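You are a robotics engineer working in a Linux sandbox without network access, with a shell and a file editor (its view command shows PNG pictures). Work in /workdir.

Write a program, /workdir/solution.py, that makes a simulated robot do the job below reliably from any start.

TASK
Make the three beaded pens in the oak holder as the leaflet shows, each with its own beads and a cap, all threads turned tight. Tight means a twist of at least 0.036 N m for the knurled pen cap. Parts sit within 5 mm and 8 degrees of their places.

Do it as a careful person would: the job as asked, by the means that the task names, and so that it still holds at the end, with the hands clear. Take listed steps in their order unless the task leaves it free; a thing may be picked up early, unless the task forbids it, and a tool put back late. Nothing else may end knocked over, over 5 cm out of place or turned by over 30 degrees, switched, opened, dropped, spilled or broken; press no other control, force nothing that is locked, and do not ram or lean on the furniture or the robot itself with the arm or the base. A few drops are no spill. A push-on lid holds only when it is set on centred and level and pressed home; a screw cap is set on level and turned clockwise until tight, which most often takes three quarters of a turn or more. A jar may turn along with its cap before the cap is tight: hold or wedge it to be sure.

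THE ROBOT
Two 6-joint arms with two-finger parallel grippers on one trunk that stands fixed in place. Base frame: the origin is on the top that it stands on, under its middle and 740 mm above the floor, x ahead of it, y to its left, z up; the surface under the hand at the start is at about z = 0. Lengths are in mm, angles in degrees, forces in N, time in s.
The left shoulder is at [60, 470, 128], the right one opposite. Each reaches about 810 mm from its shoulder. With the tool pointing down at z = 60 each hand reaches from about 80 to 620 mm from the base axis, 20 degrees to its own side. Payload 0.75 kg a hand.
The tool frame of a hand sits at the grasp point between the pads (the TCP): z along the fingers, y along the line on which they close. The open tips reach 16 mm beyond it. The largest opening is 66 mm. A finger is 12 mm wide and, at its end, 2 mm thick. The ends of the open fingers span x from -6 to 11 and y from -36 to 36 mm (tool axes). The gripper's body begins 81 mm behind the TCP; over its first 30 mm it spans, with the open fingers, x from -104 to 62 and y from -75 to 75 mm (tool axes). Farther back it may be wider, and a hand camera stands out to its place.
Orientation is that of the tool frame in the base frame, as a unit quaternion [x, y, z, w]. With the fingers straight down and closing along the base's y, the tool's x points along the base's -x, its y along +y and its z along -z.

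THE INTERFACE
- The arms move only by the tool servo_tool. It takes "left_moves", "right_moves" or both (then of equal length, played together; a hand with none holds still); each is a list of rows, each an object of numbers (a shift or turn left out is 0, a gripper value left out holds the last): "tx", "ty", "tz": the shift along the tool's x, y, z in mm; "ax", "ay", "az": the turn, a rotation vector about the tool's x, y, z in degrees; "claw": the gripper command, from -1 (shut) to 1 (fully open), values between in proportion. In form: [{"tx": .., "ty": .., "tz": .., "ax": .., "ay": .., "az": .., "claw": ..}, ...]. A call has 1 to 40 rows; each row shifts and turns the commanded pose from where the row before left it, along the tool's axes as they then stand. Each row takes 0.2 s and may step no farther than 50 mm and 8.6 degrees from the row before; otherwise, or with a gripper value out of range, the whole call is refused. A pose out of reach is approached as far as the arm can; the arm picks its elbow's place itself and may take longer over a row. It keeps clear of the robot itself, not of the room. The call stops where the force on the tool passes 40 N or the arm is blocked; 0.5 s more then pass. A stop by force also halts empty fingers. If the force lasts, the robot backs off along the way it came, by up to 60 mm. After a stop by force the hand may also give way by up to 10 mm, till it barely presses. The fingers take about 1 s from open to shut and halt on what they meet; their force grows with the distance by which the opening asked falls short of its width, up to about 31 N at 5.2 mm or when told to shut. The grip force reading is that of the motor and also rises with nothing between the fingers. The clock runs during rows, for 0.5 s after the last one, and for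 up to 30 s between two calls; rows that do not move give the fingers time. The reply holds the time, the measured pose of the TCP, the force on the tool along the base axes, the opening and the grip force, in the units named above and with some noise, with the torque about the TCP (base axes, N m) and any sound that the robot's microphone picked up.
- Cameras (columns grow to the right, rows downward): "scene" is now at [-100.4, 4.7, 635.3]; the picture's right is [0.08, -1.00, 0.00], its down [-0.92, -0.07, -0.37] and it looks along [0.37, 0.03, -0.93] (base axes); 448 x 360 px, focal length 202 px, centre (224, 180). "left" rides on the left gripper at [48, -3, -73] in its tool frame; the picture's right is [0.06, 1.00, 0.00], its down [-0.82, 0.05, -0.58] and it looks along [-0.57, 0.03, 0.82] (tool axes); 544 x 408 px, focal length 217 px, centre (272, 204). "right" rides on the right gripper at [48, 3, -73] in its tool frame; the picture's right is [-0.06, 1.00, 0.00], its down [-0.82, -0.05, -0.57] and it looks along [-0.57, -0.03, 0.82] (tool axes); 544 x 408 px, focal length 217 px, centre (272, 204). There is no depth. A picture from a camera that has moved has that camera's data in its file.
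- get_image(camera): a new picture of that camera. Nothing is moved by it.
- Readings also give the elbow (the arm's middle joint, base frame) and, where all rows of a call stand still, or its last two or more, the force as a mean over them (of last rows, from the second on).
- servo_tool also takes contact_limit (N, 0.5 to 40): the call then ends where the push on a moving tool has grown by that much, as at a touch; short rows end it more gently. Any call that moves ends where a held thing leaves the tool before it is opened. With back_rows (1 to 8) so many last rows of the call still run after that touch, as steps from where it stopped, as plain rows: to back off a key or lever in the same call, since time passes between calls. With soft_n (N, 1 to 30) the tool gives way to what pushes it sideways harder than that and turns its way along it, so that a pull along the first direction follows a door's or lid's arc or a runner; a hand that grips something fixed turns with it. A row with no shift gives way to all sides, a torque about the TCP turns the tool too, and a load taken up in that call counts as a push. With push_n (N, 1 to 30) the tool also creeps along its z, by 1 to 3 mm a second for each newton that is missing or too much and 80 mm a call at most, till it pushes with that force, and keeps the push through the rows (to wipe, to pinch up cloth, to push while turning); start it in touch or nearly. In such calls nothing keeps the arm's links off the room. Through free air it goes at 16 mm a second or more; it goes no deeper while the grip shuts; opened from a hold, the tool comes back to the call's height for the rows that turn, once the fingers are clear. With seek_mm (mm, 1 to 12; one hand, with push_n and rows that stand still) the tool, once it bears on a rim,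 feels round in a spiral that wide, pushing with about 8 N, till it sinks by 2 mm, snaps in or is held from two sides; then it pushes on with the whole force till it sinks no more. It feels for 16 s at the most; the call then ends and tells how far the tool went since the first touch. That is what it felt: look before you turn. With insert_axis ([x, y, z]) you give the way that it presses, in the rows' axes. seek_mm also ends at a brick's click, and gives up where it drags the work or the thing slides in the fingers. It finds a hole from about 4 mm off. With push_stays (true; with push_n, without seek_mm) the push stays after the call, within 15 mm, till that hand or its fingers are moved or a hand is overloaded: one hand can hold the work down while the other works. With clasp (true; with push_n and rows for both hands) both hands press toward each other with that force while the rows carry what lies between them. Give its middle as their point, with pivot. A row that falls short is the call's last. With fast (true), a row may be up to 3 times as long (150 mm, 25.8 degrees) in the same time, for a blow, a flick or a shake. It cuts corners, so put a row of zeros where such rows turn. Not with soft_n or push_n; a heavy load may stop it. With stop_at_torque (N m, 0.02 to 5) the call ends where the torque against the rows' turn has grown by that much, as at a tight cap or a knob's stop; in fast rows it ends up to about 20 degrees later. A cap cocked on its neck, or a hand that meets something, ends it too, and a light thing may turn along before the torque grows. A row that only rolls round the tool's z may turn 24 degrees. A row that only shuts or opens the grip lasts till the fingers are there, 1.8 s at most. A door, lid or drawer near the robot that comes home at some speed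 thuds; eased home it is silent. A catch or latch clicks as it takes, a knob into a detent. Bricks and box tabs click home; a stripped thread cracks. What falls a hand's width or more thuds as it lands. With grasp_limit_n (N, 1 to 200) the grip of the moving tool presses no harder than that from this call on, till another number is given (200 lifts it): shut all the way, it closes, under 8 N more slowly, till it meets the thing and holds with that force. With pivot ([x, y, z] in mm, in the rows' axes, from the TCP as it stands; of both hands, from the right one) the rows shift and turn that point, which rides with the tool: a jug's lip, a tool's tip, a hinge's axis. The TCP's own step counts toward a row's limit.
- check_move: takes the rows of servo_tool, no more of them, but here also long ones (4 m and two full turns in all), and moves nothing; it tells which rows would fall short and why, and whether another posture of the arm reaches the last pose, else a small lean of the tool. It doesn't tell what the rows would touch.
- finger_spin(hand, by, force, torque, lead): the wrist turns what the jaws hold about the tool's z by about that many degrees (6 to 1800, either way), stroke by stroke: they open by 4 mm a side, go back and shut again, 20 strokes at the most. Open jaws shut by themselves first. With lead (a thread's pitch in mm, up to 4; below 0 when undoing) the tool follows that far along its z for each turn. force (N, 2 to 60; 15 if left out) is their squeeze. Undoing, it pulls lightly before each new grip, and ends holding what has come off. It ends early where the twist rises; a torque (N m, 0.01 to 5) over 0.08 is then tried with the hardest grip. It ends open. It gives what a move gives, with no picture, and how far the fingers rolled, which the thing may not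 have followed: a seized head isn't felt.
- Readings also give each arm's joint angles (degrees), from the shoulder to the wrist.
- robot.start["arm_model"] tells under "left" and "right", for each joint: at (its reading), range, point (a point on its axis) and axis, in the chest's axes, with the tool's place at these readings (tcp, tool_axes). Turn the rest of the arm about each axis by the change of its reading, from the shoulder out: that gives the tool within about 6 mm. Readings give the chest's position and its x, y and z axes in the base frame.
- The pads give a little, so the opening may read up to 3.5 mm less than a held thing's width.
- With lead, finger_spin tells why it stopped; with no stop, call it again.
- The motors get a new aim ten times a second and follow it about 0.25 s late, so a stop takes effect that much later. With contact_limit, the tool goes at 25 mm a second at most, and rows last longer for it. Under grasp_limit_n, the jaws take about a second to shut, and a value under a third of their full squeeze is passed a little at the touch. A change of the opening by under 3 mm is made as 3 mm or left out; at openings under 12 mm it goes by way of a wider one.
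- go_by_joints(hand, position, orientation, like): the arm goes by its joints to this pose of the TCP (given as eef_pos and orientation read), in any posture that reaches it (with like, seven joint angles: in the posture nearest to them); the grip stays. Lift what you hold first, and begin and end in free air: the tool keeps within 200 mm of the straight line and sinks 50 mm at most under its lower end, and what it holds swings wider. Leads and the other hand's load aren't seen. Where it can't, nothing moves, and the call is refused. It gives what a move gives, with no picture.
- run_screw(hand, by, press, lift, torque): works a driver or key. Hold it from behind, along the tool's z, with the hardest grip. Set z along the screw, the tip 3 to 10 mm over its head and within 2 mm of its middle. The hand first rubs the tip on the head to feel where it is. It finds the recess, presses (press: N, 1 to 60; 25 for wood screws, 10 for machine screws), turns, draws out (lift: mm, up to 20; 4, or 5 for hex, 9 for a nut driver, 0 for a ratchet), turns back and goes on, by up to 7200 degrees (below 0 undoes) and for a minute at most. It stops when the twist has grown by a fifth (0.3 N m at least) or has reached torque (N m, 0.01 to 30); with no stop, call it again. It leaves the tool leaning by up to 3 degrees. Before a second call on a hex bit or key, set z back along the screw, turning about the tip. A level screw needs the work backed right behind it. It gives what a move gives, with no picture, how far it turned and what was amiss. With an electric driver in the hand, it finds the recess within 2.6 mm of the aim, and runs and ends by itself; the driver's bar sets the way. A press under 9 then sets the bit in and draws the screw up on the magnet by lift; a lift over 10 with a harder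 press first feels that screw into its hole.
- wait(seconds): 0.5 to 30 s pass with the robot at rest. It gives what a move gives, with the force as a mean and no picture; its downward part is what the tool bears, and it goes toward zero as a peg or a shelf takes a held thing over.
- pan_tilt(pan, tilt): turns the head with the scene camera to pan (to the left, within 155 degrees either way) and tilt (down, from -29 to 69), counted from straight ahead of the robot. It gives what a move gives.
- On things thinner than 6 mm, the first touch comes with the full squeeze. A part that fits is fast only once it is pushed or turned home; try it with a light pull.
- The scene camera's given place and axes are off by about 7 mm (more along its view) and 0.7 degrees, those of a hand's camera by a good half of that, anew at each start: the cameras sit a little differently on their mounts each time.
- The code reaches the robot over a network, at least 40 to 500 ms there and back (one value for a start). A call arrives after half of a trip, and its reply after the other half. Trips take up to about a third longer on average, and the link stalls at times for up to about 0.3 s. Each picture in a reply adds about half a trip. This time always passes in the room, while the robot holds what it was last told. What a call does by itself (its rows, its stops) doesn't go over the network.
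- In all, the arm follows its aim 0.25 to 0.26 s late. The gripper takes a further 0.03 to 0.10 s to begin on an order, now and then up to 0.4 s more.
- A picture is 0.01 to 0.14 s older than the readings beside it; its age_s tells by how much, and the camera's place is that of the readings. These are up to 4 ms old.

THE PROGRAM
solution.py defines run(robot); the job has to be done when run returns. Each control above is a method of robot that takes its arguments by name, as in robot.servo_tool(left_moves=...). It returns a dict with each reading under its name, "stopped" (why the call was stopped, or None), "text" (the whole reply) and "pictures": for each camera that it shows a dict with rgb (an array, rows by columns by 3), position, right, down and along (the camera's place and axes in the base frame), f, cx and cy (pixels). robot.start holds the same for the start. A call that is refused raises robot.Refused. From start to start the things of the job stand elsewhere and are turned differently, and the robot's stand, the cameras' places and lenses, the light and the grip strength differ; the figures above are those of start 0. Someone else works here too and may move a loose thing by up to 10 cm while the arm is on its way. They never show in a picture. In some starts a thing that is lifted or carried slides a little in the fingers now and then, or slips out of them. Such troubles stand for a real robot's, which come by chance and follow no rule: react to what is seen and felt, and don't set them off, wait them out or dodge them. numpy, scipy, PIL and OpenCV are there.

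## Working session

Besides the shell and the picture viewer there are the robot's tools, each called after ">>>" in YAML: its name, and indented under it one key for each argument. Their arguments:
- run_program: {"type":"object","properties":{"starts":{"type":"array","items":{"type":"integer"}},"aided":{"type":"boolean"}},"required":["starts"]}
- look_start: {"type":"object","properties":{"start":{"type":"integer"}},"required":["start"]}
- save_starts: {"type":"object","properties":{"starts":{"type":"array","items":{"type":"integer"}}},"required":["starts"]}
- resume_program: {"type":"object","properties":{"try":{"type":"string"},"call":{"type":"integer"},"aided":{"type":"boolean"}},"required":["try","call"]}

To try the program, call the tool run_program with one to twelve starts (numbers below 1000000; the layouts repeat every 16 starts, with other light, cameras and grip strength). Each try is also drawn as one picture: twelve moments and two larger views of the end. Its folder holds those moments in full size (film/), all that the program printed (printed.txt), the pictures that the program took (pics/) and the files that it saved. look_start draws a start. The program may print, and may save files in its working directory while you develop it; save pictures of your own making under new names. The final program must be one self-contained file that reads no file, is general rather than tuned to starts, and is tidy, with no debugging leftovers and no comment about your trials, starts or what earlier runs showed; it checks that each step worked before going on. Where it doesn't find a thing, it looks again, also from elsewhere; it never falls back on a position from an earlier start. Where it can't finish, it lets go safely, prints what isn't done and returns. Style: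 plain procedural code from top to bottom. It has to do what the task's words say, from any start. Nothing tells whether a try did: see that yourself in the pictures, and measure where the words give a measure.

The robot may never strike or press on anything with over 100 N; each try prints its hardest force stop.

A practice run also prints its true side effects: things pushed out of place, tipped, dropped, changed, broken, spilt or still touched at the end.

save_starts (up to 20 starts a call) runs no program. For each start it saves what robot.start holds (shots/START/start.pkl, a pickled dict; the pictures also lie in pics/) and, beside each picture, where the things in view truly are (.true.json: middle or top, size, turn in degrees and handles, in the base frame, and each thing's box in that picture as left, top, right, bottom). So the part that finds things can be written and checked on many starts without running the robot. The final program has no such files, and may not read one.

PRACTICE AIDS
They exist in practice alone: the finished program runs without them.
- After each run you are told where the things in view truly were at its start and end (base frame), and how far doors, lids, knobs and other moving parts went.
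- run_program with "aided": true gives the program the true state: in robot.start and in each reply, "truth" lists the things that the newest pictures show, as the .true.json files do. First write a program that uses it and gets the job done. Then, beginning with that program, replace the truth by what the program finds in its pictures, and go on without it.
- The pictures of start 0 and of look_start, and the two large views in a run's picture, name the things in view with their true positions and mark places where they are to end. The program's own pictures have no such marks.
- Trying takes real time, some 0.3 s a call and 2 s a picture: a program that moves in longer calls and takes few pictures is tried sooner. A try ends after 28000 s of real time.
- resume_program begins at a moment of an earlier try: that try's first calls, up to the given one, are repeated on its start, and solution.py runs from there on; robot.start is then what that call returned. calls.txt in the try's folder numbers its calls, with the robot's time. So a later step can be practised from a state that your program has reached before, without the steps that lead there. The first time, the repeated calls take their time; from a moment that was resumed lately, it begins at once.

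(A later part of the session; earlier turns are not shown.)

```bash
cd /workdir; cat src/a_arm.py src/b_room.py
```

```text
from itertools import combinations

import cv2
import numpy as np
from scipy import ndimage
from scipy.optimize import least_squares
from scipy.spatial.transform import Rotation

# The leaflet's pens from left to right, seen from the holder's red stripe, each with its beads from the bottom up.
DESIGN = dict(pink=('purple', 'white', 'orange'), teal=('yellow', 'red', 'black'), purple=('green', 'pink', 'blue'))


# ---------------------------------------------------------------- geometry

UP = np.array([0., 0, 1])
YAWS = np.arange(0, 360, 10)


class Trouble(Exception):
    """A step did not work."""


class NoWay(Trouble):
    """The hand has no room for a step."""


def carefully(step, *arguments):
    """Do a step. Where it fails, say so and return None."""
    try:
        return step(*arguments)
    except Trouble as trouble:
        print(trouble)
        out('TROUBLE in', step.__name__, trouble)  #DEV


def turn(vector):
    return Rotation.from_rotvec(vector, degrees=True).as_matrix()


def turn_of(matrix):
    return Rotation.from_matrix(matrix).as_rotvec(degrees=True)


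def rot_y(angle):
    c, s = np.cos(np.radians(angle)), np.sin(np.radians(angle))
    return np.array([[c, 0, s], [0, 1, 0], [-s, 0, c]])


def rot_z(angle):
    c, s = np.cos(np.radians(angle)), np.sin(np.radians(angle))
    return np.array([[c, -s, 0], [s, c, 0], [0, 0, 1]])


def level(angle):
    """The level unit vector with this heading."""
    return rot_z(angle)[:, 0]


def norm(v):
    return np.linalg.norm(v, axis=-1)


def unit(v):
    return v / np.maximum(norm(v), 1e-9)[..., None]


def heading(v):
    return np.degrees(np.arctan2(v[1], v[0]))


def wrap(angle):
    return (angle + 180) % 360 - 180


def grid(*ranges):
    """All combinations of the given values, one to a row."""
    return np.stack(np.meshgrid(*ranges, indexing='ij'), -1).reshape(-1, len(ranges)).astype(float)


def grip_axes(yaw, lean=0.):
    """Fingers down, the camera's side towards the heading yaw, and the tips leaning that way."""
    return rot_z(yaw) @ rot_y(-lean) @ np.diag([1., -1, -1])


# ---------------------------------------------------------------- the arms

HANDS = ('left', 'right')
SIDE = {'left': 1, 'right': -1}
SHOULDER = {hand: np.array([60., 470 * SIDE[hand], 128]) for hand in HANDS}
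LOWEST = np.array([-150., -95, 24, -160, 15, -166])
HIGHEST = np.array([150., 75, 165, 160, 120, 166])
FRICTION = np.array([.26, .57, .42, .15, .16, .3])  # degrees by which a moving joint trails its aim
LEAST_RUN_UP = np.array([.7, -1.6, -1.2, 0, 0, 0])  # degrees that surely get the arm's joints moving
STATE = {}


def outward(hand, place):
    return heading(place[:2] - SHOULDER[hand][:2])


def forward(hand, q):
    """Pose of the tool at the joint angles q."""
    s = -SIDE[hand]
    axes = rot_z(s * q[0]) @ rot_y(q[1])
    place = SHOULDER[hand] + axes @ [60, 0, 300]
    axes = axes @ rot_y(q[2])
    place = place + axes[:, 2] * 300
    axes = axes @ rot_z(s * q[3]) @ rot_y(q[4]) @ rot_z(s * q[5])
    return place + axes[:, 2] * 200, axes


def inverse(hand, place, axes):
    """Joint angles for a pose of the tool; beyond reach, those of the stretched arm."""
    s = -SIDE[hand]
    wrist = place - axes[:, 2] * 200 - SHOULDER[hand]
    span, upper, bend = norm(wrist), np.hypot(60, 300), heading([300, 60])
    elbow = np.degrees(np.arccos(np.clip((span ** 2 - upper ** 2 - 300 ** 2) / (600 * upper), -1, 1)))
    lift = np.degrees(np.arccos(np.clip((span ** 2 + upper ** 2 - 300 ** 2) / (2 * upper * span), -1, 1)))
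    q1, q2 = heading([wrist[2], norm(wrist[:2])]) - lift - bend, elbow + bend
    m = (rot_z(heading(wrist)) @ rot_y(q1 + q2)).T @ axes
    q3, q4, q5 = heading(m[:, 2]), np.degrees(np.arccos(np.clip(m[2, 2], -1, 1))), heading([-m[2, 0], m[2, 1]])
    return np.array([s * heading(wrist), q1, q2, s * q3, q4, s * q5])


def joints_for(hand, place, axes):
    """The joint readings at which the tool truly has this pose."""
    return inverse(hand, place - STATE[hand]['shift'], axes) - STATE[hand]['zero']


def true_pose(hand, q):
    place, axes = forward(hand, q + STATE[hand]['zero'])
    return place + STATE[hand]['shift'], axes


def leeway(q):
    """Degrees left to the nearest joint limit, or until the elbow stands out too far to the side."""
    elbow = -306 * np.sin(np.radians(q[1] + 11)) * np.sin(np.radians(q[0]))
    return min((q - LOWEST).min(), (HIGHEST - q).min(), (55 - elbow) / 5)


def read_pose(hand):
    reply = STATE['reply']
    return np.array(reply[hand + '_eef_pos'], float), Rotation.from_quat(reply[hand + '_orientation']).as_matrix()


def read_joints(hand):
    return inverse(hand, *read_pose(hand))


def pose(hand):
    return true_pose(hand, read_joints(hand))


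def opening(hand):
    return STATE['reply'][hand + '_opening']


def order(control, **arguments):
    """Call one of the robot's controls, and keep its reply."""
    try:
        STATE['reply'] = getattr(STATE['robot'], control)(**arguments)
    except STATE['robot'].Refused as refusal:
        raise Trouble('%s was refused: %s' % (control, refusal))
    return STATE['reply']


def reset_aim(hand, aim):
    """Give the arm a known aim, from which later rows count."""
    place, axes = forward(hand, aim)
    order('go_by_joints', hand=hand, position=place.tolist(), orientation=Rotation.from_matrix(axes).as_quat().tolist(),
          like=list(STATE['reply'][hand + '_joint angles']))
    STATE[hand]['aim'] = aim


def follow(hand, aims, width=None):
    """Send the arm's aim along a list of joint angles. The robot takes rows in tenths, so they are added up as such."""
    rows, (place, axes) = [], forward(hand, STATE[hand]['aim'])
    for next_place, next_axes in (forward(hand, q) for q in aims):
        for parts in range(int(max(norm(next_place - place) / 48, norm(turn_of(axes.T @ next_axes)) / 8.3)) + 1, 0, -1):
            step = (np.r_[axes.T @ (next_place - place), turn_of(axes.T @ next_axes)] / parts).round(1)
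            rows.append(dict(zip(('tx', 'ty', 'tz', 'ax', 'ay', 'az'), step.tolist())))
            place, axes = place + axes @ step[:3], axes @ turn(step[3:])
    if width is not None:
        rows[0]['claw'] = float(np.clip(width / 33 - 1, -1, 1))
    for first in range(0, len(rows), 40):
        reply = order('servo_tool', **{hand + '_moves': rows[first:first + 40]})
        log_move(hand, aims, first + 40 >= len(rows))  #DEV
        if reply['stopped'] or 'out of reach' in reply['text']:
            STATE[hand]['aim'] = read_joints(hand)
            reset_aim(hand, read_joints(hand) + sag(hand, read_joints(hand)))
            raise Trouble('the %s arm was stopped: %s' % (hand, reply['stopped'] or 'out of reach'))
    STATE[hand]['aim'] = inverse(hand, place, axes)


def sag(hand, q):
    """By how much the aim has to lead the joints to carry the arm's weight."""
    return STATE[hand]['sag'] - [0, np.sin(np.radians(q[1] + 11)), 0, 0, 0, 0]


def drive(hand, path, width=None):
    """Move the joints along a path. The aim leads them by what weight and friction take."""
    aims, way, last = [], np.zeros(6), read_joints(hand)
    for q in path:
        way, last = np.clip(way + (q - last) / .2, -1, 1), q
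        aims.append(q + sag(hand, q) + FRICTION * way)
    follow(hand, aims, width)
    log_drive(hand, path, way)  #DEV


def set_jaws(hand, width):
    """Open or shut the fingers with the arm at rest."""
    drive(hand, [read_joints(hand)] * 4, width)


def arrive(hand, goal, run_up, tolerance, rounds=1):
    """Come to joint angles precisely: always by the same run-up, with an aim that leads by what the joints trailed in the mean."""
    run_up = np.where(np.abs(run_up) < np.abs(LEAST_RUN_UP), LEAST_RUN_UP, run_up)
    trail = FRICTION * np.clip(run_up / .4, -1, 1)
    aim, leads = goal + sag(hand, goal) - trail, []
    for count in range(1, 17):
        top = aim + run_up + trail
        back = STATE[hand]['aim'] if leads else top
        follow(hand, [(back + top) / 2, top, top] + [top + (aim - top) * t for t in (.35, .7, 1)])
        leads.append(aim - read_joints(hand))
        aim, miss = goal + np.mean(leads[-8:], 0), pose(hand)[0] - true_pose(hand, goal)[0]
        close = norm(miss[:2]) < tolerance * (1 + count / 10) and abs(miss[2]) < min(1 + count / 2, 3)
        if close and count >= rounds or miss[2] > 3.5 and count > 3:
            break
    out('arrive', count, miss)  #DEV
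    if norm(miss) > 3.5:
        raise NoWay('the %s hand does not get to its place' % hand)
    return aim


def straight(hand, start, end, step):
    """Joint angles along the straight way of the tool between two sets of joint angles."""
    (p0, r0), (p1, r1) = forward(hand, start), forward(hand, end)
    swing = turn_of(r0.T @ r1)
    count = int(max(norm(p1 - p0) / step, norm(swing) / 7)) + 1
    return [inverse(hand, p0 + (p1 - p0) * t, r0 @ turn(swing * t)) for t in np.arange(1, count + 1) / count]


def by_joints(hand, start, end, bow=0):
    """Joint angles along the way on which all joints turn evenly, with a soft start and end. The waist may bow out on it."""
    def at(t):
        return start + (end - start) * t - [bow * np.sin(np.pi * t), 0, 0, 0, 0, 0]
    poses = [forward(hand, at(t)) for t in np.linspace(0, 1, 9)]
    pace = max(max(norm(b[0] - a[0]) / 28, norm(turn_of(a[1].T @ b[1])) / 5.6) for a, b in zip(poses, poses[1:]))
    return [at(t - np.sin(2 * np.pi * t) / (5 * np.pi)) for t in np.linspace(0, 1, int(8 * pace) + 3)[1:]]


def upward(hand, q, height):
    """Joint angles from q up to a height: straight, or where the joints don't allow that, by one joint alone."""
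    path = [q]
    for _ in range(25):
        place, axes = true_pose(hand, path[-1])
        rise = min(20, height - place[2])
        if rise < 1:
            break
        turned = np.degrees(rise / max(norm(place[:2] - SHOULDER[hand][:2]), 300)) * np.eye(6)
        options = [joints_for(hand, place + rise * UP, axes), path[-1] - turned[1], path[-1] - 2 * turned[2]]
        options = [q for q in options if leeway(q) > min(0, leeway(path[-1])) - .01 and np.abs(q - path[-1]).max() < 15]
        path += options[:1]
    return path


def begin(robot):
    """Start from a known aim of both arms, with nothing measured yet."""
    STATE.update(robot=robot, reply=robot.start, blocks={}, parts={}, failed=[], done={}, strokes={}, busy=None,
                 chance=np.random.default_rng(0))
    for hand in HANDS:
        place, axes = read_pose(hand)
        STATE[hand] = dict(zero=np.zeros(6), shift=np.zeros(3), sag=np.array([0, -.2, -.4, 0, -.2, 0]),
                           eye=MOUNT[hand][0], eye_axes=MOUNT[hand][1], load=np.zeros((0, 3)), origin=None,
                           eye_shift=robot.start['pictures'][hand]['position'] - place - axes @ MOUNT[hand][0])
    for hand in HANDS:
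        place, axes = read_pose(hand)
        reset_aim(hand, inverse(hand, place + 20 * UP, axes))

# ---------------------------------------------------------------- keeping clear

BODY = np.r_[grid(np.linspace(-30, 25, 4), np.linspace(-75, 75, 11), [-81, -111]),
             grid([45, 62], [-12, 12], [-74, -92]),
             grid([-55, -70, -86], [-30, -10, 10, 30], [-95]), grid([-104], [-30, -10, 10, 30], [-112, -131, -150]),
             grid([-80, -45, 35], [-35, 0, 35], [-140, -170]), grid([-45, 45], [-45, 0, 45], [-200])]
LEAFLET = 470  # it leans back from somewhere beyond this line
BOARDS = ('left board', 'right board')
FLOORS = BOARDS + ('pen block', 'holder')


def outline(hand, width):
    """Points all over a hand and what it holds, in the tool's frame."""
    back, across, outer, side = grid([0, 8, 16, 26, 36, 48, 64, 80], [0, .5, 1], [0, 1], [-1, 1]).T
    x = -1 - .35 * back + across * (9.7 + .7 * back)
    y = width / 2 + outer * (2 + .4 * np.minimum(back, 50))
    return np.r_[np.c_[x, y * side, 16 - back], BODY, STATE[hand]['load']]


def block(name, place, top, radius=0., half=(0., 0.), yaw=0.):
    """Note an upright box with rounded corners as being in the way."""
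    STATE['blocks'][name] = (place[0], place[1], np.radians(yaw), half[0], half[1], radius, top)


def note_hand(hand, q):
    """Note a hand as being in the way of the other one."""
    place, axes = true_pose(hand, q)
    for k, point in enumerate(place + outline(hand, 10)[::2] @ axes.T):
        block(('hand', k), point, point[2], 10)


def unnote_hand():
    STATE['blocks'] = {name: box for name, box in STATE['blocks'].items() if name[0] != 'hand'}


def gaps(points, names):
    """The distance of each point from each of some noted boxes."""
    x, y, z = points.T[:, :, None]
    bx, by, yaw, length, breadth, radius, top = np.array([STATE['blocks'][name] for name in names]).T
    along = np.abs((x - bx) * np.cos(yaw) + (y - by) * np.sin(yaw)) - length
    across = np.abs((y - by) * np.cos(yaw) - (x - bx) * np.sin(yaw)) - breadth
    beside = np.hypot(np.maximum(along, 0), np.maximum(across, 0)) + np.minimum(np.maximum(along, across), 0) - radius
    return np.maximum(beside, z - top)


def floor(place):
    """The height and the name of what a part at a place lies on."""
    floors = [(box[-1], name) for name, box in STATE['blocks'].items() if name in FLOORS and box[-1] < place[2] + 8]
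    return max([(top, name) for top, name in floors if gaps(place[None] * [1, 1, 0], [name]).min() < 6] + [(0, 'table')])


def clearances(hand, path, width, spare=()):
    """How near the hand comes, on a path of joint angles, to each noted box, the table, the walls and the leaflet."""
    shape = outline(hand, width)
    points = np.array([place + shape @ axes.T for place, axes in (true_pose(hand, q) for q in path)])
    x, y, z = points.transpose(2, 0, 1)
    room = [z[:, shape[:, 2] < -25].min() - 8, 590 - np.abs(y).max(), (LEAFLET + z / 2 - x).min()]
    return np.r_[gaps(points.reshape(-1, 3), [name for name in STATE['blocks'] if name not in spare]).min(0), room]


def travel(hand, goal, width=None, spare=()):
    """Go to the joint angles goal: up as far as need be, across, and down."""
    start, jaws = read_joints(hand), max(opening(hand), width or 0)
    wanted = np.minimum(clearances(hand, [start, goal], jaws, spare), 18) - 2
    far = norm(forward(hand, goal)[0] - forward(hand, start)[0]) > 60 or np.abs(goal - start).max() > 20
    routes = []
    for bow, height in grid([0, 12, 25, 40], [0, 60, 110, 180, 215, 250, 290]):
        up, down = upward(hand, start, height), upward(hand, goal, height)[::-1]
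        across = by_joints(hand, up[-1], down[0], bow)
        lowest = min(true_pose(hand, q)[0][2] for q in across)
        route = up[1:] + across + down[1:]
        routes.append((min((clearances(hand, route, jaws, spare) - wanted).min(), lowest - 52 * far, 0), -len(routes), route))
        if routes[-1][0] == 0:
            break
    if max(routes)[0] < -3: out('tight route', hand, max(routes)[:2], forward(hand, start)[0], forward(hand, goal)[0])  #DEV
    drive(hand, max(routes)[2], width)
    if (np.abs(goal - read_joints(hand)) > [1, 2, 3, 2, 2, 2]).any():
        out('drift', hand, goal - read_joints(hand))  #DEV
        reset_aim(hand, STATE[hand]['aim'])
    STATE[hand]['sag'] = STATE[hand]['sag'] + np.clip(goal - read_joints(hand), -.5, .5) / 3


def viewpoint(hand, target, axes, spot):
    """Joint angles at which the target is at a given spot of the tool's frame."""
    return joints_for(hand, target - axes @ spot, axes)


def choose(hand, target, spots, options, width, spare=(), least=1):
    """Of (drawback, axes) options, the best axes with which the target can be at each of some spots of the tool's frame."""
    best, chosen, now = -np.inf, None, read_joints(hand)
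    for drawback, axes in options:
        postures = [viewpoint(hand, target, axes, spot) for spot in spots]
        slack = min(map(leeway, postures))
        if slack > 2.5 and np.ptp(postures, axis=0).max() < 60:
            *gap, leaflet = clearances(hand, postures, width, spare)
            room = min(*gap, leaflet + max(0, target[0] + 25 - LEAFLET - target[2] / 2))
            score = min(room, 16) + min(leaflet, 0) / 3 + min(slack, 15) / 3 - np.abs(postures[0] - now).max() / 100
            score += STATE['chance'].random() - drawback
            if room > least and score > best:
                best, chosen = score, axes
    if chosen is None:
        raise NoWay('the %s hand has no way to %s' % (hand, np.round(target)))
    return chosen


def park(hand, width=None):
    travel(hand, joints_for(hand, SHOULDER[hand] + [270, -35 * SIDE[hand], 140], grip_axes(180)), width)
    if STATE['busy'] == hand:
        STATE['busy'] = None


def use(hand):
    """Make way for a hand, and rid its aim of any drift."""
    if STATE['busy'] not in (None, hand):
        park(STATE['busy'])
    carefully(reset_aim, hand, STATE[hand]['aim'])
    STATE['busy'] = hand
    return hand
```

```bash
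cd /workdir; cat src/c_see.py
```

```text
# ---------------------------------------------------------------- pictures

def mount(side):
    """Nominal place and axes (right, down, along) of a hand's camera in the tool's frame."""
    axes = [[.059 * side, -.8168, -.5738], [.9983, .0484 * side, .034 * side], [0, -.575, .8182]]
    return np.array([47.75, -2.9 * side, -73.4]), Rotation.from_matrix(axes).as_matrix()


MOUNT = {hand: mount(SIDE[hand]) for hand in HANDS}
TIP_FAR, TIP_NEAR = np.array([-1.08, -.07, 15.1]), np.array([8.63, .38, 16.64])  # corners of a finger's end
EDGE_FAR, EDGE_NEAR = np.array([-.373, .106, -1]), np.array([.188, .476, -1])  # its edges from there on


def take(camera):
    """A new picture, with the camera's pose as the robot gives it."""
    reply = STATE['robot'].get_image(camera=camera)
    log_pic(camera, reply)  #DEV
    return as_view(camera, reply['pictures'][camera])


def as_view(camera, picture):
    axes = Rotation.from_matrix(np.transpose([picture['right'], picture['down'], picture['along']])).as_matrix()
    view = dict(image=picture['rgb'].astype(np.float32), place=np.array(picture['position'], float), axes=axes,
                focus=picture['f'], centre=np.array([picture['cx'], picture['cy']]) - .5)
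    if camera in HANDS:
        tool_axes = axes @ MOUNT[camera][1].T
        tool_place = view['place'] - STATE[camera]['eye_shift'] - tool_axes @ MOUNT[camera][0]
        view.update(hand=camera, joints=inverse(camera, tool_place, tool_axes), opening=opening(camera))
    return view


def placed(view):
    """The view with the pose that its camera truly had."""
    arm = STATE[view['hand']]
    place, axes = true_pose(view['hand'], view['joints'])
    return dict(view, tool=(place, axes), place=place + axes @ arm['eye'], axes=axes @ arm['eye_axes'])


def in_tool(view):
    """The view with its camera's pose in the tool's frame."""
    return dict(view, place=STATE[view['hand']]['eye'], axes=STATE[view['hand']]['eye_axes'])


def project(view, points):
    local = (points - view['place']) @ view['axes']
    return local[..., :2] / np.maximum(local[..., 2:], 1) * view['focus'] + view['centre']


def ray(view, pixels):
    flat = (np.asarray(pixels, float) - view['centre']) / view['focus']
    return unit(np.concatenate([flat, np.ones_like(flat[..., :1])], -1) @ view['axes'].T)


def at_height(view, pixels, height):
    way = ray(view, pixels)
    return view['place'] + way * (height - view['place'][2]) / np.minimum(way[..., 2:], -.05)


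def sample(image, pixels):
    """The picture's values at any array of pixels; zero outside."""
    flat = pixels.reshape(-1, 2).astype(np.float32)
    padded = np.zeros((-len(flat) % 1000 + len(flat), 2), np.float32)
    padded[:len(flat)] = flat
    values = cv2.remap(image, padded.reshape(-1, 1000, 2), None, cv2.INTER_LINEAR)
    return values.reshape(len(padded), -1)[:len(flat)].reshape(pixels.shape[:-1] + image.shape[2:])


def unhidden(view):
    """One where the picture is clear of the fingers and of its own border, else zero."""
    free = np.zeros(view['image'].shape[:2], np.float32)
    free[3:-3, 3:-3] = 1
    if 'hand' in view:
        knee = TIP_NEAR + 44 * EDGE_NEAR
        finger = np.array([TIP_FAR + 80 * EDGE_FAR, TIP_FAR, TIP_NEAR, knee, knee + [7, 45, -6], [-31, 90, -65]])
        for side in (-1, 1):
            corners = project(in_tool(view), (finger + [0, view['opening'] / 2, 0]) * [1, side, 1]).round().astype(np.int32)
            cv2.fillPoly(free, [corners], 0)
            cv2.polylines(free, [corners], True, 0, 5)
    return free


def whitest(images):
    """The colour that the white table has in these pictures."""
    pixels = np.concatenate([image[::4, ::4].reshape(-1, 3) for image in images])
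    pixels = pixels[pixels.max(1) < 252]
    return np.median(pixels[pixels.min(1) > np.percentile(pixels.min(1), 75)], 0)


def look(hand):
    """A new picture of a calibrated hand camera, in which white is one."""
    view = placed(take(hand))
    return dict(view, image=view['image'] / STATE[hand]['white'], free=unhidden(view))


def look_at(hand, target, axes, spot, width=None):
    """A picture with the target at a given spot of the tool's frame."""
    travel(hand, viewpoint(hand, target, axes, spot), width)
    return look(hand)


def edge(start, end, inside, count):
    """Points along a straight edge, with its direction and a point on the inner side."""
    start, end = np.array(start, float), np.array(end, float)
    points = start + np.linspace(.06, .94, count)[:, None] * (end - start)
    return np.stack([points, np.tile(unit(end - start), (count, 1)), np.tile(inside, (count, 1))])


def find_edges(view, values, edges, reach):
    """Where the values fall off outward near a model's edges: model points, pixels found and their normals."""
    points, ways, insides = edges
    pixels = project(view, points)
    along = unit(project(view, points + ways / 10) - pixels)
    normals = along[:, ::-1] * [1, -1]
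    normals *= np.sign(((pixels - project(view, insides)) * normals).sum(1))[:, None]
    steps = np.arange(-reach - 1.5, reach + 1.6, .5)
    lines = pixels[:, None] + steps[:, None] * normals[:, None]
    profile = np.mean([sample(values, lines + k * along[:, None]) for k in (-.7, 0, .7)], 0)
    fall, steps = profile[:, :-4] - profile[:, 4:], steps[2:-2]
    best = np.argmax(fall[:, 1:-1] * np.exp(-.5 * (steps[1:-1] / reach) ** 2), 1) + 1
    before, peak, after = (fall[np.arange(len(best)), best + k] for k in (-1, 0, 1))
    shift = steps[best] + np.clip((before - after) / np.minimum(before - 2 * peak + after, -1e-6), -2, 2) / 4
    found = pixels + shift[:, None] * normals
    good = (peak > .15) & (sample(view['free'], pixels) > .99) & (sample(view['free'], found) > .99)
    return points[good], found[good], normals[good]


def misfit(view, points, found, normals):
    return ((project(view, points) - found) * normals).sum(1)


# ---------------------------------------------------------------- the holder

HALF_LENGTH, HALF_WIDTH, HOLDER_TOP, PITCH, HOLE = 95, 35, 45, 60, 6.7
STRIPE_END, STRIPE_FRONT, STRIPE_BACK = 80, -31, -25


def tints(view):
    """How much each pixel looks like the holder's wood, its red stripe and its dark holes."""
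    red, green, blue = view['image'].transpose(2, 0, 1)
    return [(red - blue) / .35, (red - 2 * green + blue) / .5, -red / .4]


def from_holder(view, holder):
    """The view with its camera's pose in the frame of a holder at (x, y, yaw)."""
    back = rot_z(-holder[2])
    return dict(view, place=back @ (view['place'] - [holder[0], holder[1], 0]), axes=back @ view['axes'])


def holder_edges(eye):
    """The holder's outline as seen from a place in its own frame, the edges of its stripe and those of its holes."""
    corners = np.array([[-1, -1], [1, -1], [1, 1], [-1, 1]]) * [HALF_LENGTH, HALF_WIDTH]
    facing = [(eye[:2] - corner) @ level(90 * k - 90)[:2] > 0 for k, corner in enumerate(corners)]
    wood, middle = [], [0, 0, HOLDER_TOP / 2]
    for k, corner in enumerate(corners):
        height = 0 if facing[k] else HOLDER_TOP
        wood.append(edge([*corner, height], [*corners[k - 3], height], middle, 8 if k % 2 else 16))
        if facing[k] != facing[k - 1]:
            wood.append(edge([*corner, 0], [*corner, HOLDER_TOP], middle, 5))
    middle = [0, (STRIPE_FRONT + STRIPE_BACK) / 2, HOLDER_TOP]
    stripe = [edge([-STRIPE_END, y, HOLDER_TOP], [STRIPE_END, y, HOLDER_TOP], middle, 12) for y in (STRIPE_FRONT, STRIPE_BACK)]
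    stripe += [edge([x, middle[1] - 1, HOLDER_TOP], [x, middle[1] + 1, HOLDER_TOP], middle, 2) for x in (-STRIPE_END, STRIPE_END)]
    ring = np.array([level(angle) for angle in range(0, 360, 30)])
    holes = [np.stack([[x, 0, HOLDER_TOP] + HOLE * ring, np.cross(UP, ring), [x, 0, HOLDER_TOP] + 0 * ring]) for x in (-PITCH, 0, PITCH)]
    return [np.concatenate(edges, 1) for edges in (wood, stripe, holes)]


def spot_holder(view, near, span, yaws):
    """The rough pose (x, y, yaw) of the holder within span of a place, and how well it matches."""
    steps = np.arange(-span - 120, span + 121, 3)
    ground = grid(near[0] + steps, near[1] + steps, [0]).reshape(len(steps), len(steps), 3)
    red, green, blue = cv2.blur(view['image'], (3, 3)).transpose(2, 0, 1)
    wood = np.clip(((red - blue) / (red + blue + .1) - .16) / .08, -1, 1) * view['free']
    wood = np.minimum(*(sample(wood, project(view, ground + height * UP)) for height in (4, HOLDER_TOP - 2)))
    patch, fits = grid(np.arange(-120, 121, 3), np.arange(-120, 121, 3), [0]), []
    for yaw in yaws:
        beyond = (np.abs(patch @ rot_z(yaw))[:, :2] - [HALF_LENGTH, HALF_WIDTH]).max(1).reshape(81, 81)
        template = (np.where(beyond < 0, 1, -1. * (beyond < 14)) / (beyond < 0).sum()).astype(np.float32)
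        scores = cv2.matchTemplate(wood, template, cv2.TM_CCORR)
        row, column = np.unravel_index(scores.argmax(), scores.shape)
        fits.append((scores.max(), *ground[row + 40, column + 40, :2], yaw))
    score, *holder = max(fits)
    return np.array(holder), score


def stripe_side(views, holder):
    """The holder's pose, turned by half a turn if its stripe is on the other side."""
    def redness(pose):
        band = grid(np.arange(-60, 61, 5), np.arange(-36, -19), [HOLDER_TOP])
        return sum(sample(tints(view)[1] * view['free'], project(from_holder(view, pose), band)).reshape(25, -1).max(1).sum()
                   for view in views)
    return max((holder, holder + [0, 0, 180]), key=redness)


def match_holder(view, holder, reach):
    """The holder's edges that are found near where they should be: those of wood, stripe and holes."""
    local = from_holder(view, holder)
    return [find_edges(local, values, edges, reach) for values, edges in zip(tints(view), holder_edges(local['place']))]


def fit_holder(views, holder):
    """The holder's pose near a given one that fits the pictures best, and how many edges per picture agree with it."""
    def misfits(trial, matches):
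        return np.concatenate([(trial - holder) / 3] + [misfit(from_holder(view, trial), *found) + spread for view, match in zip(views, matches)
                                                         for found, spread in zip(match, STATE[view['hand']]['spread'])])
    fitted = holder
    for reach in (8, 4, 2):
        matches = [match_holder(view, fitted, reach)[:1 if reach > 6 else 2] for view in views]
        fitted = least_squares(misfits, fitted, args=(matches,), loss='soft_l1', f_scale=reach / 5).x
    return fitted, (np.abs(misfits(fitted, matches)) < 1.5).sum() / len(views)


def note_holder(holder):
    STATE['holder'] = holder
    block('holder', holder, HOLDER_TOP, 2, (HALF_LENGTH, HALF_WIDTH), holder[2])
    for colour in STATE['done']:
        block(colour + ' pen', socket(colour), 154, 11)


def socket(colour):
    """The place on the table under the holder's hole for a pen."""
    x, y, yaw = STATE['holder']
    return np.array([x, y, 0]) + PITCH * (list(DESIGN).index(colour) - 1) * level(yaw)


def find_holder(hand):
    """Measure the holder anew from where all of it is in view, until two measurements agree."""
    spot, last = np.array([0, 0, 185]), STATE['holder']
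    tag('holder')  #DEV
    for attempt in range(4):
        target = np.array([*last[:2], 20])
        options = [(10 * abs(level(yaw - last[2])[0]) + abs(lean - 10) / 4, grip_axes(yaw, lean)) for yaw in YAWS for lean in (-5, 10, 25)]
        view = look_at(hand, target, choose(hand, target, [spot], options, opening(hand)), spot)
        holder, agreeing = fit_holder([view], spot_holder(view, last, 130, last[2] + np.arange(-60, 61, 5))[0])
        out('find holder', holder - last, agreeing)  #DEV
        if agreeing > 45:
            note_holder(holder)
            if norm(holder - last) < 2.5:
                return
            last = holder
    raise Trouble('the holder was not found')


# ---------------------------------------------------------------- calibration

def finger_edges(width):
    one = np.concatenate([edge(TIP_FAR, TIP_NEAR, TIP_FAR + 10 * EDGE_NEAR, 8)[:, 1:-1],
                          edge(TIP_FAR, TIP_FAR + 50 * EDGE_FAR, TIP_NEAR + 20 * EDGE_NEAR, 20),
                          edge(TIP_NEAR, TIP_NEAR + 40 * EDGE_NEAR, TIP_FAR + 20 * EDGE_FAR, 20)], 1)
    one[::2, :, 1] += width / 2
    return np.concatenate([one, one * [1, -1, 1]], 1)


def set_errors(hand, errors):
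    """Take on errors of the joints' zeros, of the shoulder's place, and of the camera's place and axes."""
    STATE[hand].update(zero=errors[:6], shift=errors[6:9], eye=MOUNT[hand][0] + errors[9:12],
                       eye_axes=turn(errors[12:15]) @ MOUNT[hand][1], spread=errors[15:18])


def match_fingers(views):
    """Find the camera's place from the fingers, the only thing that stays dark in all its pictures."""
    hand = views[0]['hand']
    dark = -np.percentile([view['image'].mean(2) for view in views], 85, axis=0).astype(np.float32) / .8
    view = dict(views[0], free=np.pad(np.ones(np.subtract(dark.shape, 12), np.float32), 6))
    edges = finger_edges(view['opening'])
    for reach in (24, 16, 10, 6, 3, 2):
        found = find_edges(in_tool(view), dark, edges, reach)
        fit = least_squares(lambda eye: np.r_[misfit(dict(in_tool(view), place=eye), *found), (eye - MOUNT[hand][0]) / 10],
                            STATE[hand]['eye'], loss='soft_l1', f_scale=reach / 8)
        STATE[hand]['eye'] = fit.x
    return found


def adjust(views, holder):
    """Fit the errors of both arms and the holder's pose to pictures of the holder. Returns the pose and the misfit."""
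    fingers, unknowns = {}, np.r_[np.zeros(36), holder]
    for k, hand in enumerate(HANDS):
        set_errors(hand, np.zeros(18))
        own = [view for view in views if view['hand'] == hand]
        STATE[hand]['white'] = whitest([view['image'] for view in own])
        for view in own:
            view['image'] = view['image'] / STATE[hand]['white']
        fingers[hand] = own[0], match_fingers(own)
        unknowns[18 * k + 9:18 * k + 12] = STATE[hand]['eye'] - MOUNT[hand][0]
        for view in own:
            view['free'] = unhidden(view)
    likely = np.r_[np.tile([2.5] * 6 + [2, 2, .7] + [10] * 3 + [.4] * 3 + [1] * 3, 2), 30, 30, 10]
    start = np.r_[np.zeros(36), holder]

    def misfits(unknowns, matches, noise):
        for k, hand in enumerate(HANDS):
            set_errors(hand, unknowns[18 * k:18 * k + 18])
        parts = [(unknowns - start) / likely * 2] + [misfit(in_tool(view), *found) / .4 for view, found in fingers.values()]
        for view, match in zip(views, matches):
            local = from_holder(placed(view), unknowns[36:])
            parts += [(misfit(local, *found) + spread) / noise for found, spread in zip(match, STATE[view['hand']]['spread'])]
        return np.concatenate(parts)

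    corners = grid([-60, -60, 60, 60], [-20, 20], [HOLDER_TOP / 2])
    matches = []
    for view in map(placed, views):
        rough = spot_holder(view, holder, 75, holder[2] + np.arange(-16, 17, 4))[0]
        matches.append([(corners, project(from_holder(view, rough), corners), np.repeat(np.tile(np.eye(2), (2, 1)), 2, 0))])
    for reach in (24, 12, 6, 3, 2):
        if reach < 24:
            matches = [match_holder(placed(view), unknowns[36:], reach)[:1 if reach > 6 else 3] for view in views]
        unknowns = least_squares(misfits, unknowns, args=(matches, reach / 5), loss='soft_l1', x_scale=likely, max_nfev=12).x
        rest = misfits(unknowns, matches, 1)
        if reach == 12:
            unknowns[36:] = start[36:] = stripe_side([placed(view) for view in views], unknowns[36:])
    return unknowns[36:], np.percentile(np.abs(rest), 80), len(rest) / len(views)


def calibration_postures(hand, target, count):
    """Postures, as unlike each other as may be, from which the hand's camera sees the target."""
    options = []
    for yaw, lean, distance in grid(np.arange(0, 360, 20), [-35, -15, 10, 30], [150, 200]):
        q = viewpoint(hand, target, grip_axes(yaw, lean), [10, 0, distance])
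        if leeway(q) > 4 and clearances(hand, [q], 66).min() > 12:
            options.append(q)
    options = np.array(options)
    scaled = options / (options.std(0) + 5)
    chosen = [int(options[:, 5].argmin())]
    while len(chosen) < count:
        chosen.append(int(norm(scaled[:, None] - scaled[chosen]).min(1).argmax()))
    return sorted(options[chosen], key=lambda q: q[5] + q[3] / 2)


def overview():
    """A picture of the whole table from the head."""
    order('pan_tilt', pan=0., tilt=58.)
    view = take('scene')
    return dict(view, image=view['image'] / whitest([view['image']]), free=unhidden(view))


def note_clutter(scene):
    """Keep clear of any large coloured thing on the table but the holder."""
    image = scene['image']
    ground = at_height(scene, grid(np.arange(image.shape[0]), np.arange(image.shape[1]))[:, ::-1], 15).reshape(image.shape)
    coloured = (np.ptp(image, axis=2) > .3 * image.max(2) + .03) & (np.abs(ground[..., :2] - [270, 0]) < [230, 700]).all(2)
    labels, count = ndimage.label(ndimage.binary_opening(ndimage.binary_closing(coloured), iterations=3))
    for label in range(1, count + 1):
        place, size, yaw = cv2.minAreaRect(ground[labels == label][:, :2].astype(np.float32))
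        if min(size) > 50 and norm(place - STATE['holder'][:2]) > 90:
            block('clutter %d' % label, place, 95, 20, np.divide(size, 2) - 20, yaw)


def calibrate():
    """Measure the holder, and with it how far the arms and their cameras are from what they read."""
    block('head pole', [0, 0], 700, 65)
    block('the unknown', [300, 0], 150, 900)
    for hand in HANDS:
        block(hand + ' shoulder', SHOULDER[hand], 190, 114)
        block(hand + ' foot', SHOULDER[hand], 190, 104)
        park(hand, 66)
    for attempt in range(3):
        scene = overview()
        holder, score = spot_holder(scene, [330, 0], 210, np.arange(0, 180, 5))
        out('scene holder', holder, score, tshow('holder'))  #DEV
        views = []
        for hand in HANDS:
            for q in calibration_postures(hand, np.array([*holder[:2], 30]), 9):
                travel(hand, q)
                views.append(take(hand))
            park(hand)
        holder, rest, count = adjust(views, holder)
        out('adjust', holder, rest, count, *[STATE[h][k] for h in HANDS for k in ('zero', 'shift', 'eye', 'spread')])  #DEV
        if rest < .8 and count > 50:
            note_holder(holder)
            note_clutter(scene)
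            return
    raise Trouble('the holder could not be measured')
```

```bash
cd /workdir; cat src/d_parts.py src/e_survey.py
```

```text
# ---------------------------------------------------------------- beads and caps

LEAN = 29  # of a hand whose camera is straight above what it holds
HELD = np.array([3., 0, 10])  # where the middle of a bead or cap is held, in the tool's frame
HUES = dict(purple=271, pink=331, red=1, orange=23, brown=22, yellow=49, green=121, blue=226, teal=172)
SHAPES = dict(purple='round', pink='round', black='round', brown='round', white='cube', yellow='cube', blue='cube',
              orange='faceted', red='faceted', green='faceted', cap='cap')
LOOK_ALIKE = dict(white='cap', cap='white')
FIELD = grid(np.arange(-20, 560, 1.25), np.arange(-600, 600, 1.25), [12]).reshape(464, 960, 3)


def rings(profile, count, turned=0):
    """Corners of a body with count sides, from the (radius, height) pairs of its profile."""
    return np.array([radius * level(turned + angle) + height * UP
                     for radius, height in profile for angle in np.arange(count) * 360 / count])


CORNERS = dict(round=rings([(np.sqrt(81 - z * z), z) for z in (-8, -6, -3, 0, 3, 6, 8)], 20),
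               cube=np.concatenate([grid(*np.roll([[-8, 8], [-7, 7], [-7, 7]], k, 0)) for k in range(3)]),
               faceted=rings([(6.5, -8), (10, -3.7), (10, 3.7), (6.5, 8)], 6, 30),
               cap=rings([(7, -8), (7, 2), (6.2, 4), (4.7, 6), (2, 7.7)], 20))
LYING = rot_y(90)
RESTING = dict(round=[np.eye(3)],
               cube=[rot_z(yaw) for yaw in range(0, 90, 9)],
               faceted=[rot_z(yaw) for yaw in range(0, 60, 10)] + [rot_z(yaw) @ LYING for yaw in range(0, 180, 10)],
               cap=[np.eye(3)] + [rot_z(yaw) @ LYING for yaw in range(0, 360, 12)])


def ramp(values, low, high):
    return np.clip((values - low) / (high - low), 0, 1)


def likeness(colours, kind):
    """How well colours fit a kind of part, from zero to one."""
    flat = cv2.cvtColor(colours.reshape(-1, 1, 3).astype(np.float32), cv2.COLOR_RGB2HSV)
    hue, saturation, value = np.moveaxis(flat.reshape(colours.shape), -1, 0)
    if kind not in HUES:
        bright = dict(white=ramp(value, .3, .5), cap=ramp(value, .12, .3), black=ramp(value, .36, .24))[kind]
        return bright * ramp(saturation * value, .2, .1)
    strong = dict(orange=ramp(saturation, .6, .7), brown=ramp(saturation, .7, .62) * ramp(value, .75, .62)).get(kind, 1)
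    return ramp(np.abs(wrap(hue - HUES[kind])), 24 if kind in ('green', 'blue', 'purple', 'teal') else 15, 7) * ramp(saturation, .22, .36) * strong


def changes(image, blur):
    """How fast the colours change from pixel to pixel, as a tensor: xx, xy and yy."""
    soft = cv2.GaussianBlur(np.log(image + .12), (0, 0), blur)
    dx, dy = (cv2.Sobel(soft, cv2.CV_32F, *order) / 8 for order in ((1, 0), (0, 1)))
    return np.dstack([(dx * dx).mean(2), (dx * dy).mean(2), (dy * dy).mean(2)])


def edge_strength(tensor, normal):
    """By how much the colours change faster along a normal than across it."""
    x, y = normal[..., 0], normal[..., 1]
    along = tensor[..., 0] * x * x + 2 * tensor[..., 1] * x * y + tensor[..., 2] * y * y
    across = tensor[..., 0] + tensor[..., 2] - along
    return np.maximum(np.sqrt(np.abs(along)) - np.sqrt(np.abs(across)) / 2, 0)


def disc(inner, outer):
    """A kernel that takes the mean over a ring of the table's map."""
    radius = norm(grid(np.arange(-14, 15), np.arange(-14, 15))).reshape(29, 29) * 1.25
    kernel = ((radius >= inner) & (radius <= outer)).astype(np.float32)
    return kernel / kernel.sum()


def chart(views, field):
    """Maps of how much each place of the field looks like each kind of part, and like bare felt."""
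    counts = np.zeros(field.shape[:2], np.float32)
    maps = {kind: counts.copy() for kind in (*SHAPES, 'felt')}
    for view in views:
        seen = norm(field - view['place']) < 1.45 * view['place'][2]
        area = ndimage.find_objects(seen.astype(int))[0]
        pixels = project(view, field[area])
        flat, free = sample(view['image'], pixels), sample(view['free'], pixels)
        tensor, sides = changes(flat, .7), []
        for angle in np.arange(16) * 22.5:
            normal = level(angle)[:2].astype(np.float32)
            strength = edge_strength(tensor, normal)
            shifts = [np.c_[np.eye(2), -normal * radius / 1.25] for radius in (6.8, 8, 9.2, 10.5)]
            sides.append(np.max([cv2.warpAffine(strength, shift, free.shape[::-1]) for shift in shifts], 0))
        outlined = np.sort(sides, 0)[:8].mean(0)
        weight = (ndimage.minimum_filter(free, 17, mode='constant') > .99) * seen[area]
        counts[area] += weight
        maps['felt'][area] += cv2.filter2D(ramp(flat.max(2), .65, .55) * ramp(np.ptp(flat, axis=2), .15, .1), -1, disc(0, 17)) ** 4 * weight
        for kind in SHAPES:
            like = likeness(flat, kind)
            score = cv2.filter2D(like, -1, disc(2.5, 6.5))
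            if kind in HUES:
                score = score - 2 * cv2.filter2D(like, -1, disc(14, 17))
            else:
                score = score ** 3 * np.sqrt(outlined / .1).clip(0, 1.3)
            maps[kind][area] += cv2.dilate(score.clip(0), np.ones((3, 3))) * weight
    return {kind: cv2.GaussianBlur(maps[kind] / (counts + .25), (0, 0), 1.5) for kind in maps}


def silhouette(view, corners, centre):
    """Pixels round a convex body, counted from that of its centre, and the outward normals there."""
    hull = cv2.convexHull((project(view, centre + corners) - project(view, centre)).astype(np.float32))[:, 0]
    sides = np.roll(hull, -1, 0) - hull
    ends = np.cumsum(norm(sides))
    marks = (np.arange(36) + .5) / 36 * ends[-1]
    k = np.searchsorted(ends, marks)
    return hull[k] + sides[k] * (1 - (ends[k] - marks) / norm(sides[k]))[:, None], unit(sides[k, ::-1] * [1, -1])


def lit(view):
    """Zero where the picture is much darker than round about, as in a part's shadow, else one."""
    value = view['image'].max(2)
    around = cv2.medianBlur((170 * value).clip(0, 255).astype(np.uint8), 61).astype(np.float32) / 170
    return ramp(value / (around + .01), .5, .75)


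def outline_shows(values, normals):
    """How clearly an outline shows at each of its points, from the changes of colour there."""
    return np.sqrt(edge_strength(values, normals).clip(0, .16) / .1)


def upright(kind):
    return [axes for axes in RESTING[SHAPES[kind]] if axes[2, 2] > .9]


def fit_part(views, kind, near, span, heights, turns=None):
    """The pose near a place in which a part's outline and colour fit the pictures best. A pale part's shadow does not count."""
    layers = [np.dstack([changes(view['image'], .9), view['free']]) for view in views]
    likes = [likeness(view['image'], kind) for view in views]
    trusts = [lit(view) if kind in LOOK_ALIKE else np.ones_like(view['free']) for view in views]
    corners = CORNERS[SHAPES[kind]]

    def best_of(centres, turns):
        fits = []
        for axes in turns:
            clear, trusted, colour, shown = np.zeros((4, len(centres)))
            for view, layer, like, trust in zip(views, layers, likes, trusts):
                rim, normals = silhouette(view, corners @ axes.T, centres.mean(0))
                middles = project(view, centres)[:, None]
                values = sample(layer, middles + rim)
                shows = outline_shows(values, normals) * values[..., 3]
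                clear += shows.sum(1)
                trusted += (shows * sample(trust, middles + .8 * rim)).sum(1)
                shown += values[..., 3].sum(1)
                colour += sample(like, middles + .7 * rim[::2]).mean(1) / len(views)
            shown = np.maximum(shown, 20 * len(views))
            score = trusted / shown + colour
            k = score.argmax()
            fits.append(dict(kind=kind, centre=centres[k], axes=axes, clear=clear[k] / shown[k], colour=colour[k], score=score[k]))
        return max(fits, key=lambda fit: fit['score'])

    steps = np.arange(-span, span + .1, 1)
    part = best_of(grid(near[0] + steps, near[1] + steps, heights), turns or RESTING[SHAPES[kind]])
    for step in (.5, .2, .1):
        steps = np.arange(-2, 3) * step
        part = best_of(part['centre'] + grid(steps, steps, 2 * steps if len(heights) > 1 else [0]),
                       [rot_z(6 * yaw) @ part['axes'] for yaw in steps])
    return part


def fits(part):
    return part['clear'] > .6 and part['colour'] > .71


def find_hole(views, centre, ends):
    """Of the directions in which a bead's hole may end, the one at which a dark spot shows best, and its contrast."""
    across = unit(np.cross(ends, [.8, .6, .013]))
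    ring = np.stack([across * c + np.cross(ends, across) * s for c, s, _ in map(level, range(0, 360, 45))], 1)
    total, weights = np.zeros((2, len(ends)))
    for view in views:
        value, toward = view['image'].max(2), unit(view['place'] - centre)
        facing = ends @ toward
        outer = ends * np.sign(facing)[:, None]
        inside = sample(value, project(view, centre + 7.3 * outer[:, None] + 1.1 * ring)).mean(1)
        around = np.percentile(sample(value, project(view, centre + 7.6 * outer[:, None] + 3.9 * ring)), 25, axis=1)
        weight = ramp(np.abs(facing), .35, .7)
        total, weights = total + weight * (around - inside) / (around + .04), weights + weight
    contrast = total / np.maximum(weights, .7)
    return ends[contrast.argmax()], contrast.max()


# ---------------------------------------------------------------- finding things

OUTLOOKS = np.array([[130, 170, 0], [250, 150, 0], [370, 150, 0], [485, 150, 0], [485, 380, 0], [370, 380, 0], [250, 380, 0], [150, 300, 0]])
PEN_GRIP, PEN_HALF = 82, 69  # the height of the middle of a pen in its block, and half its length
BOARD = (127.5, 107.5)  # from the middle of a felt board to that of its rim
ROD_TIP, COLLAR = 143, 89  # heights on a pen in the holder


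def nearer(place):
    return 'left' if place[1] > 0 else 'right'


def look_down(hand, target):
    """A picture of the table around a place, from high above."""
    options = [(8 * abs(level(yaw)[1]) + abs(lean - 12) / 3, grip_axes(yaw, lean)) for yaw in YAWS for lean in (-20, -5, 12, 30)]
    spot = np.array([8, 0, 205])
    return look_at(hand, target, choose(hand, target, [spot], options, 66, least=10), spot, 66)


def barrel_shows(views, colour, places):
    """How well the barrel of an upright pen shows at each of some places."""
    total, seen = np.zeros((2, len(places)))
    for view in views:
        toward = unit((view['place'] - places) * [1, 1, 0])[:, None]
        barrel, across = places[:, None] + 3 * toward + np.arange(-9, 10, 6)[:, None] * UP, 12 * np.cross(UP, toward)
        like, free = likeness(view['image'], colour), sample(view['free'], project(view, barrel))
        middle, left, right = (sample(like, project(view, barrel + side * across)) for side in (0, 1, -1))
        total, seen = total + ((middle - left - right) * free).mean(1), seen + free.mean(1)
    return total / (seen + .3)


def peaks(scores, field, spacing, least):
    """The places of a field with the highest scores near them, the best first."""
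    found = (scores == cv2.dilate(scores, np.ones((spacing, spacing)))) & (scores > least) & (field[..., 0] < 540)
    out('   peaks', [(round(float(s), 2), *p[:2].round().tolist()) for s, p in sorted(zip(scores[found], field[found]), key=lambda x: -x[0])[:5]])  #DEV
    return [place for place in field[found][np.argsort(-scores[found])[:8]] if norm(place[:2] - SHOULDER[nearer(place)][:2]) > 100]


def note_pens(views):
    """Note where the pens may stand that are not yet in the holder, and the block that they stand in."""
    STATE['pens'], field = {}, FIELD[::2, ::2] + 48 * UP
    for colour in DESIGN:
        if colour not in STATE['done']:
            STATE['blocks'].pop(colour + ' pen', None)
            scores = barrel_shows(views, colour, field.reshape(-1, 3)).reshape(field.shape[:2])
            out('pen', colour)  #DEV
            STATE['pens'][colour] = [place * [1, 1, 0] for place in peaks(cv2.GaussianBlur(scores, (0, 0), 1), field, 21, .3)]
            for place in STATE['pens'][colour][:1]:
                out('  ', err(colour + ' pen', place))  #DEV
                block(colour + ' pen', place, 151, 10)
    row = sorted((places[0] for places in STATE['pens'].values() if places), key=lambda place: place[1])
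    if len(row) == len(DESIGN):
        block('pen block', (row[0] + row[-1]) / 2, 46, 5, (90, 15), heading(row[-1] - row[0]))


def note_board(hand, views):
    """Note the felt board on a hand's side, a little smaller than it is, from its thin wooden rim."""
    field, (total, counts) = FIELD - 4 * UP, np.zeros((2, *FIELD.shape[:2]), np.float32)
    for view in views:
        pixels = project(view, field)
        weight = sample(view['free'], pixels) * (norm(field - view['place']) < 1.45 * view['place'][2]) * (view['hand'] == hand)
        total, counts = total + weight * sample(ramp(tints(view)[0], .1, .5), pixels), counts + weight
    wood, patch, fits = total / (counts + .1), grid(*[np.arange(-130, 131) * 1.25] * 2, [0]), []
    for yaw in np.arange(-16, 16.1, .5):
        off_rim = np.abs((np.abs(patch @ rot_z(yaw))[:, :2] - BOARD).max(1)).reshape(261, 261)
        rim, beside = ramp(off_rim, 3.5, 1.5), (np.abs(off_rim - 8) < 2.5)
        scores = cv2.filter2D(wood, -1, rim / rim.sum() - beside / beside.sum(), borderType=cv2.BORDER_CONSTANT)
        scores *= field[..., 1] * SIDE[hand] > 0
        fits.append((scores.max(), yaw, *field.reshape(-1, 3)[scores.argmax()]))
    score, yaw, *place = max(fits)
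    out('board', hand, score, np.array(place), yaw, [(mine(t[1]), t[2]) for t in tshow('board')])  #DEV
    if score > .3:
        block(hand + ' board', place, 8, 0, BOARD, yaw)


def note_part(place):
    """A loose part is noted smaller than it is, so that the hand keeps off it where it can."""
    block(('part', *place[:2]), place, place[2] + 3, 3)


def unnote_parts(place, reach):
    """Forget the loose parts near a place."""
    STATE['blocks'] = {name: box for name, box in STATE['blocks'].items() if name[0] != 'part' or norm(box[:2] - place[:2]) > reach}
    STATE['parts'] = {kind: [other for other in places if norm(other - place) > reach] for kind, places in STATE['parts'].items()}


def free_place(hand):
    """Where a part can be put on the felt, with room all round."""
    places, felt = STATE['felt'][:, :3] + 4 * UP, STATE['felt'][:, 3]
    room = gaps(places * [1, 1, 0], [name for name in STATE['blocks'] if name not in BOARDS]).min(1)
    return places[np.argmax(np.minimum(room, 60) + 100 * felt - norm(places - [310, 260 * SIDE[hand], 16]) / 6)]


def failures(place):
    """The yaws of the hand with which grips have failed at a place."""
    return [yaw for other, yaw in STATE['failed'] if norm(other[:2] - place[:2]) < 12]


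def note_parts(views):
    """Note the places where each kind of bead and the caps may lie, the likeliest first."""
    unnote_parts(UP, np.inf)
    solid = [name for name in STATE['blocks'] if name in ('holder', 'pen block')]
    field = FIELD + HOLDER_TOP * UP * (gaps(FIELD.reshape(-1, 3), solid).min(1) < -2).reshape(*FIELD.shape[:2], 1)
    maps = chart(views, field)
    STATE.update(parts={}, felt=np.c_[FIELD[::4, ::4].reshape(-1, 3), maps.pop('felt')[::4, ::4].ravel()])
    for kind, scores in maps.items():
        out('found', kind)  #DEV
        STATE['parts'][kind] = sorted(peaks(scores, field, 17, .25), key=lambda place: len(failures(place)))
    for kind, places in STATE['parts'].items():
        for place in places[:3 if kind in ('cap', 'brown') else 1]:
            note_part(place)


def survey():
    """Look over the whole table with both hands, and note what is where."""
    block('the unknown', [300, 0], 150, 900)
    tag('survey')  #DEV
    views = []
    for hand in HANDS:
        use(hand)
        for place in OUTLOOKS * [1, SIDE[hand], 0] + STATE['chance'].uniform(-20, 20, OUTLOOKS.shape) * [1, 1, 0]:
            try:
                views.append(look_down(hand, place))
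            except NoWay:
                continue
    del STATE['blocks']['the unknown']
    find_holder(use(nearer(STATE['holder'])))
    for hand in HANDS:
        note_board(hand, views)
    note_pens(views)
    note_parts(views)
```

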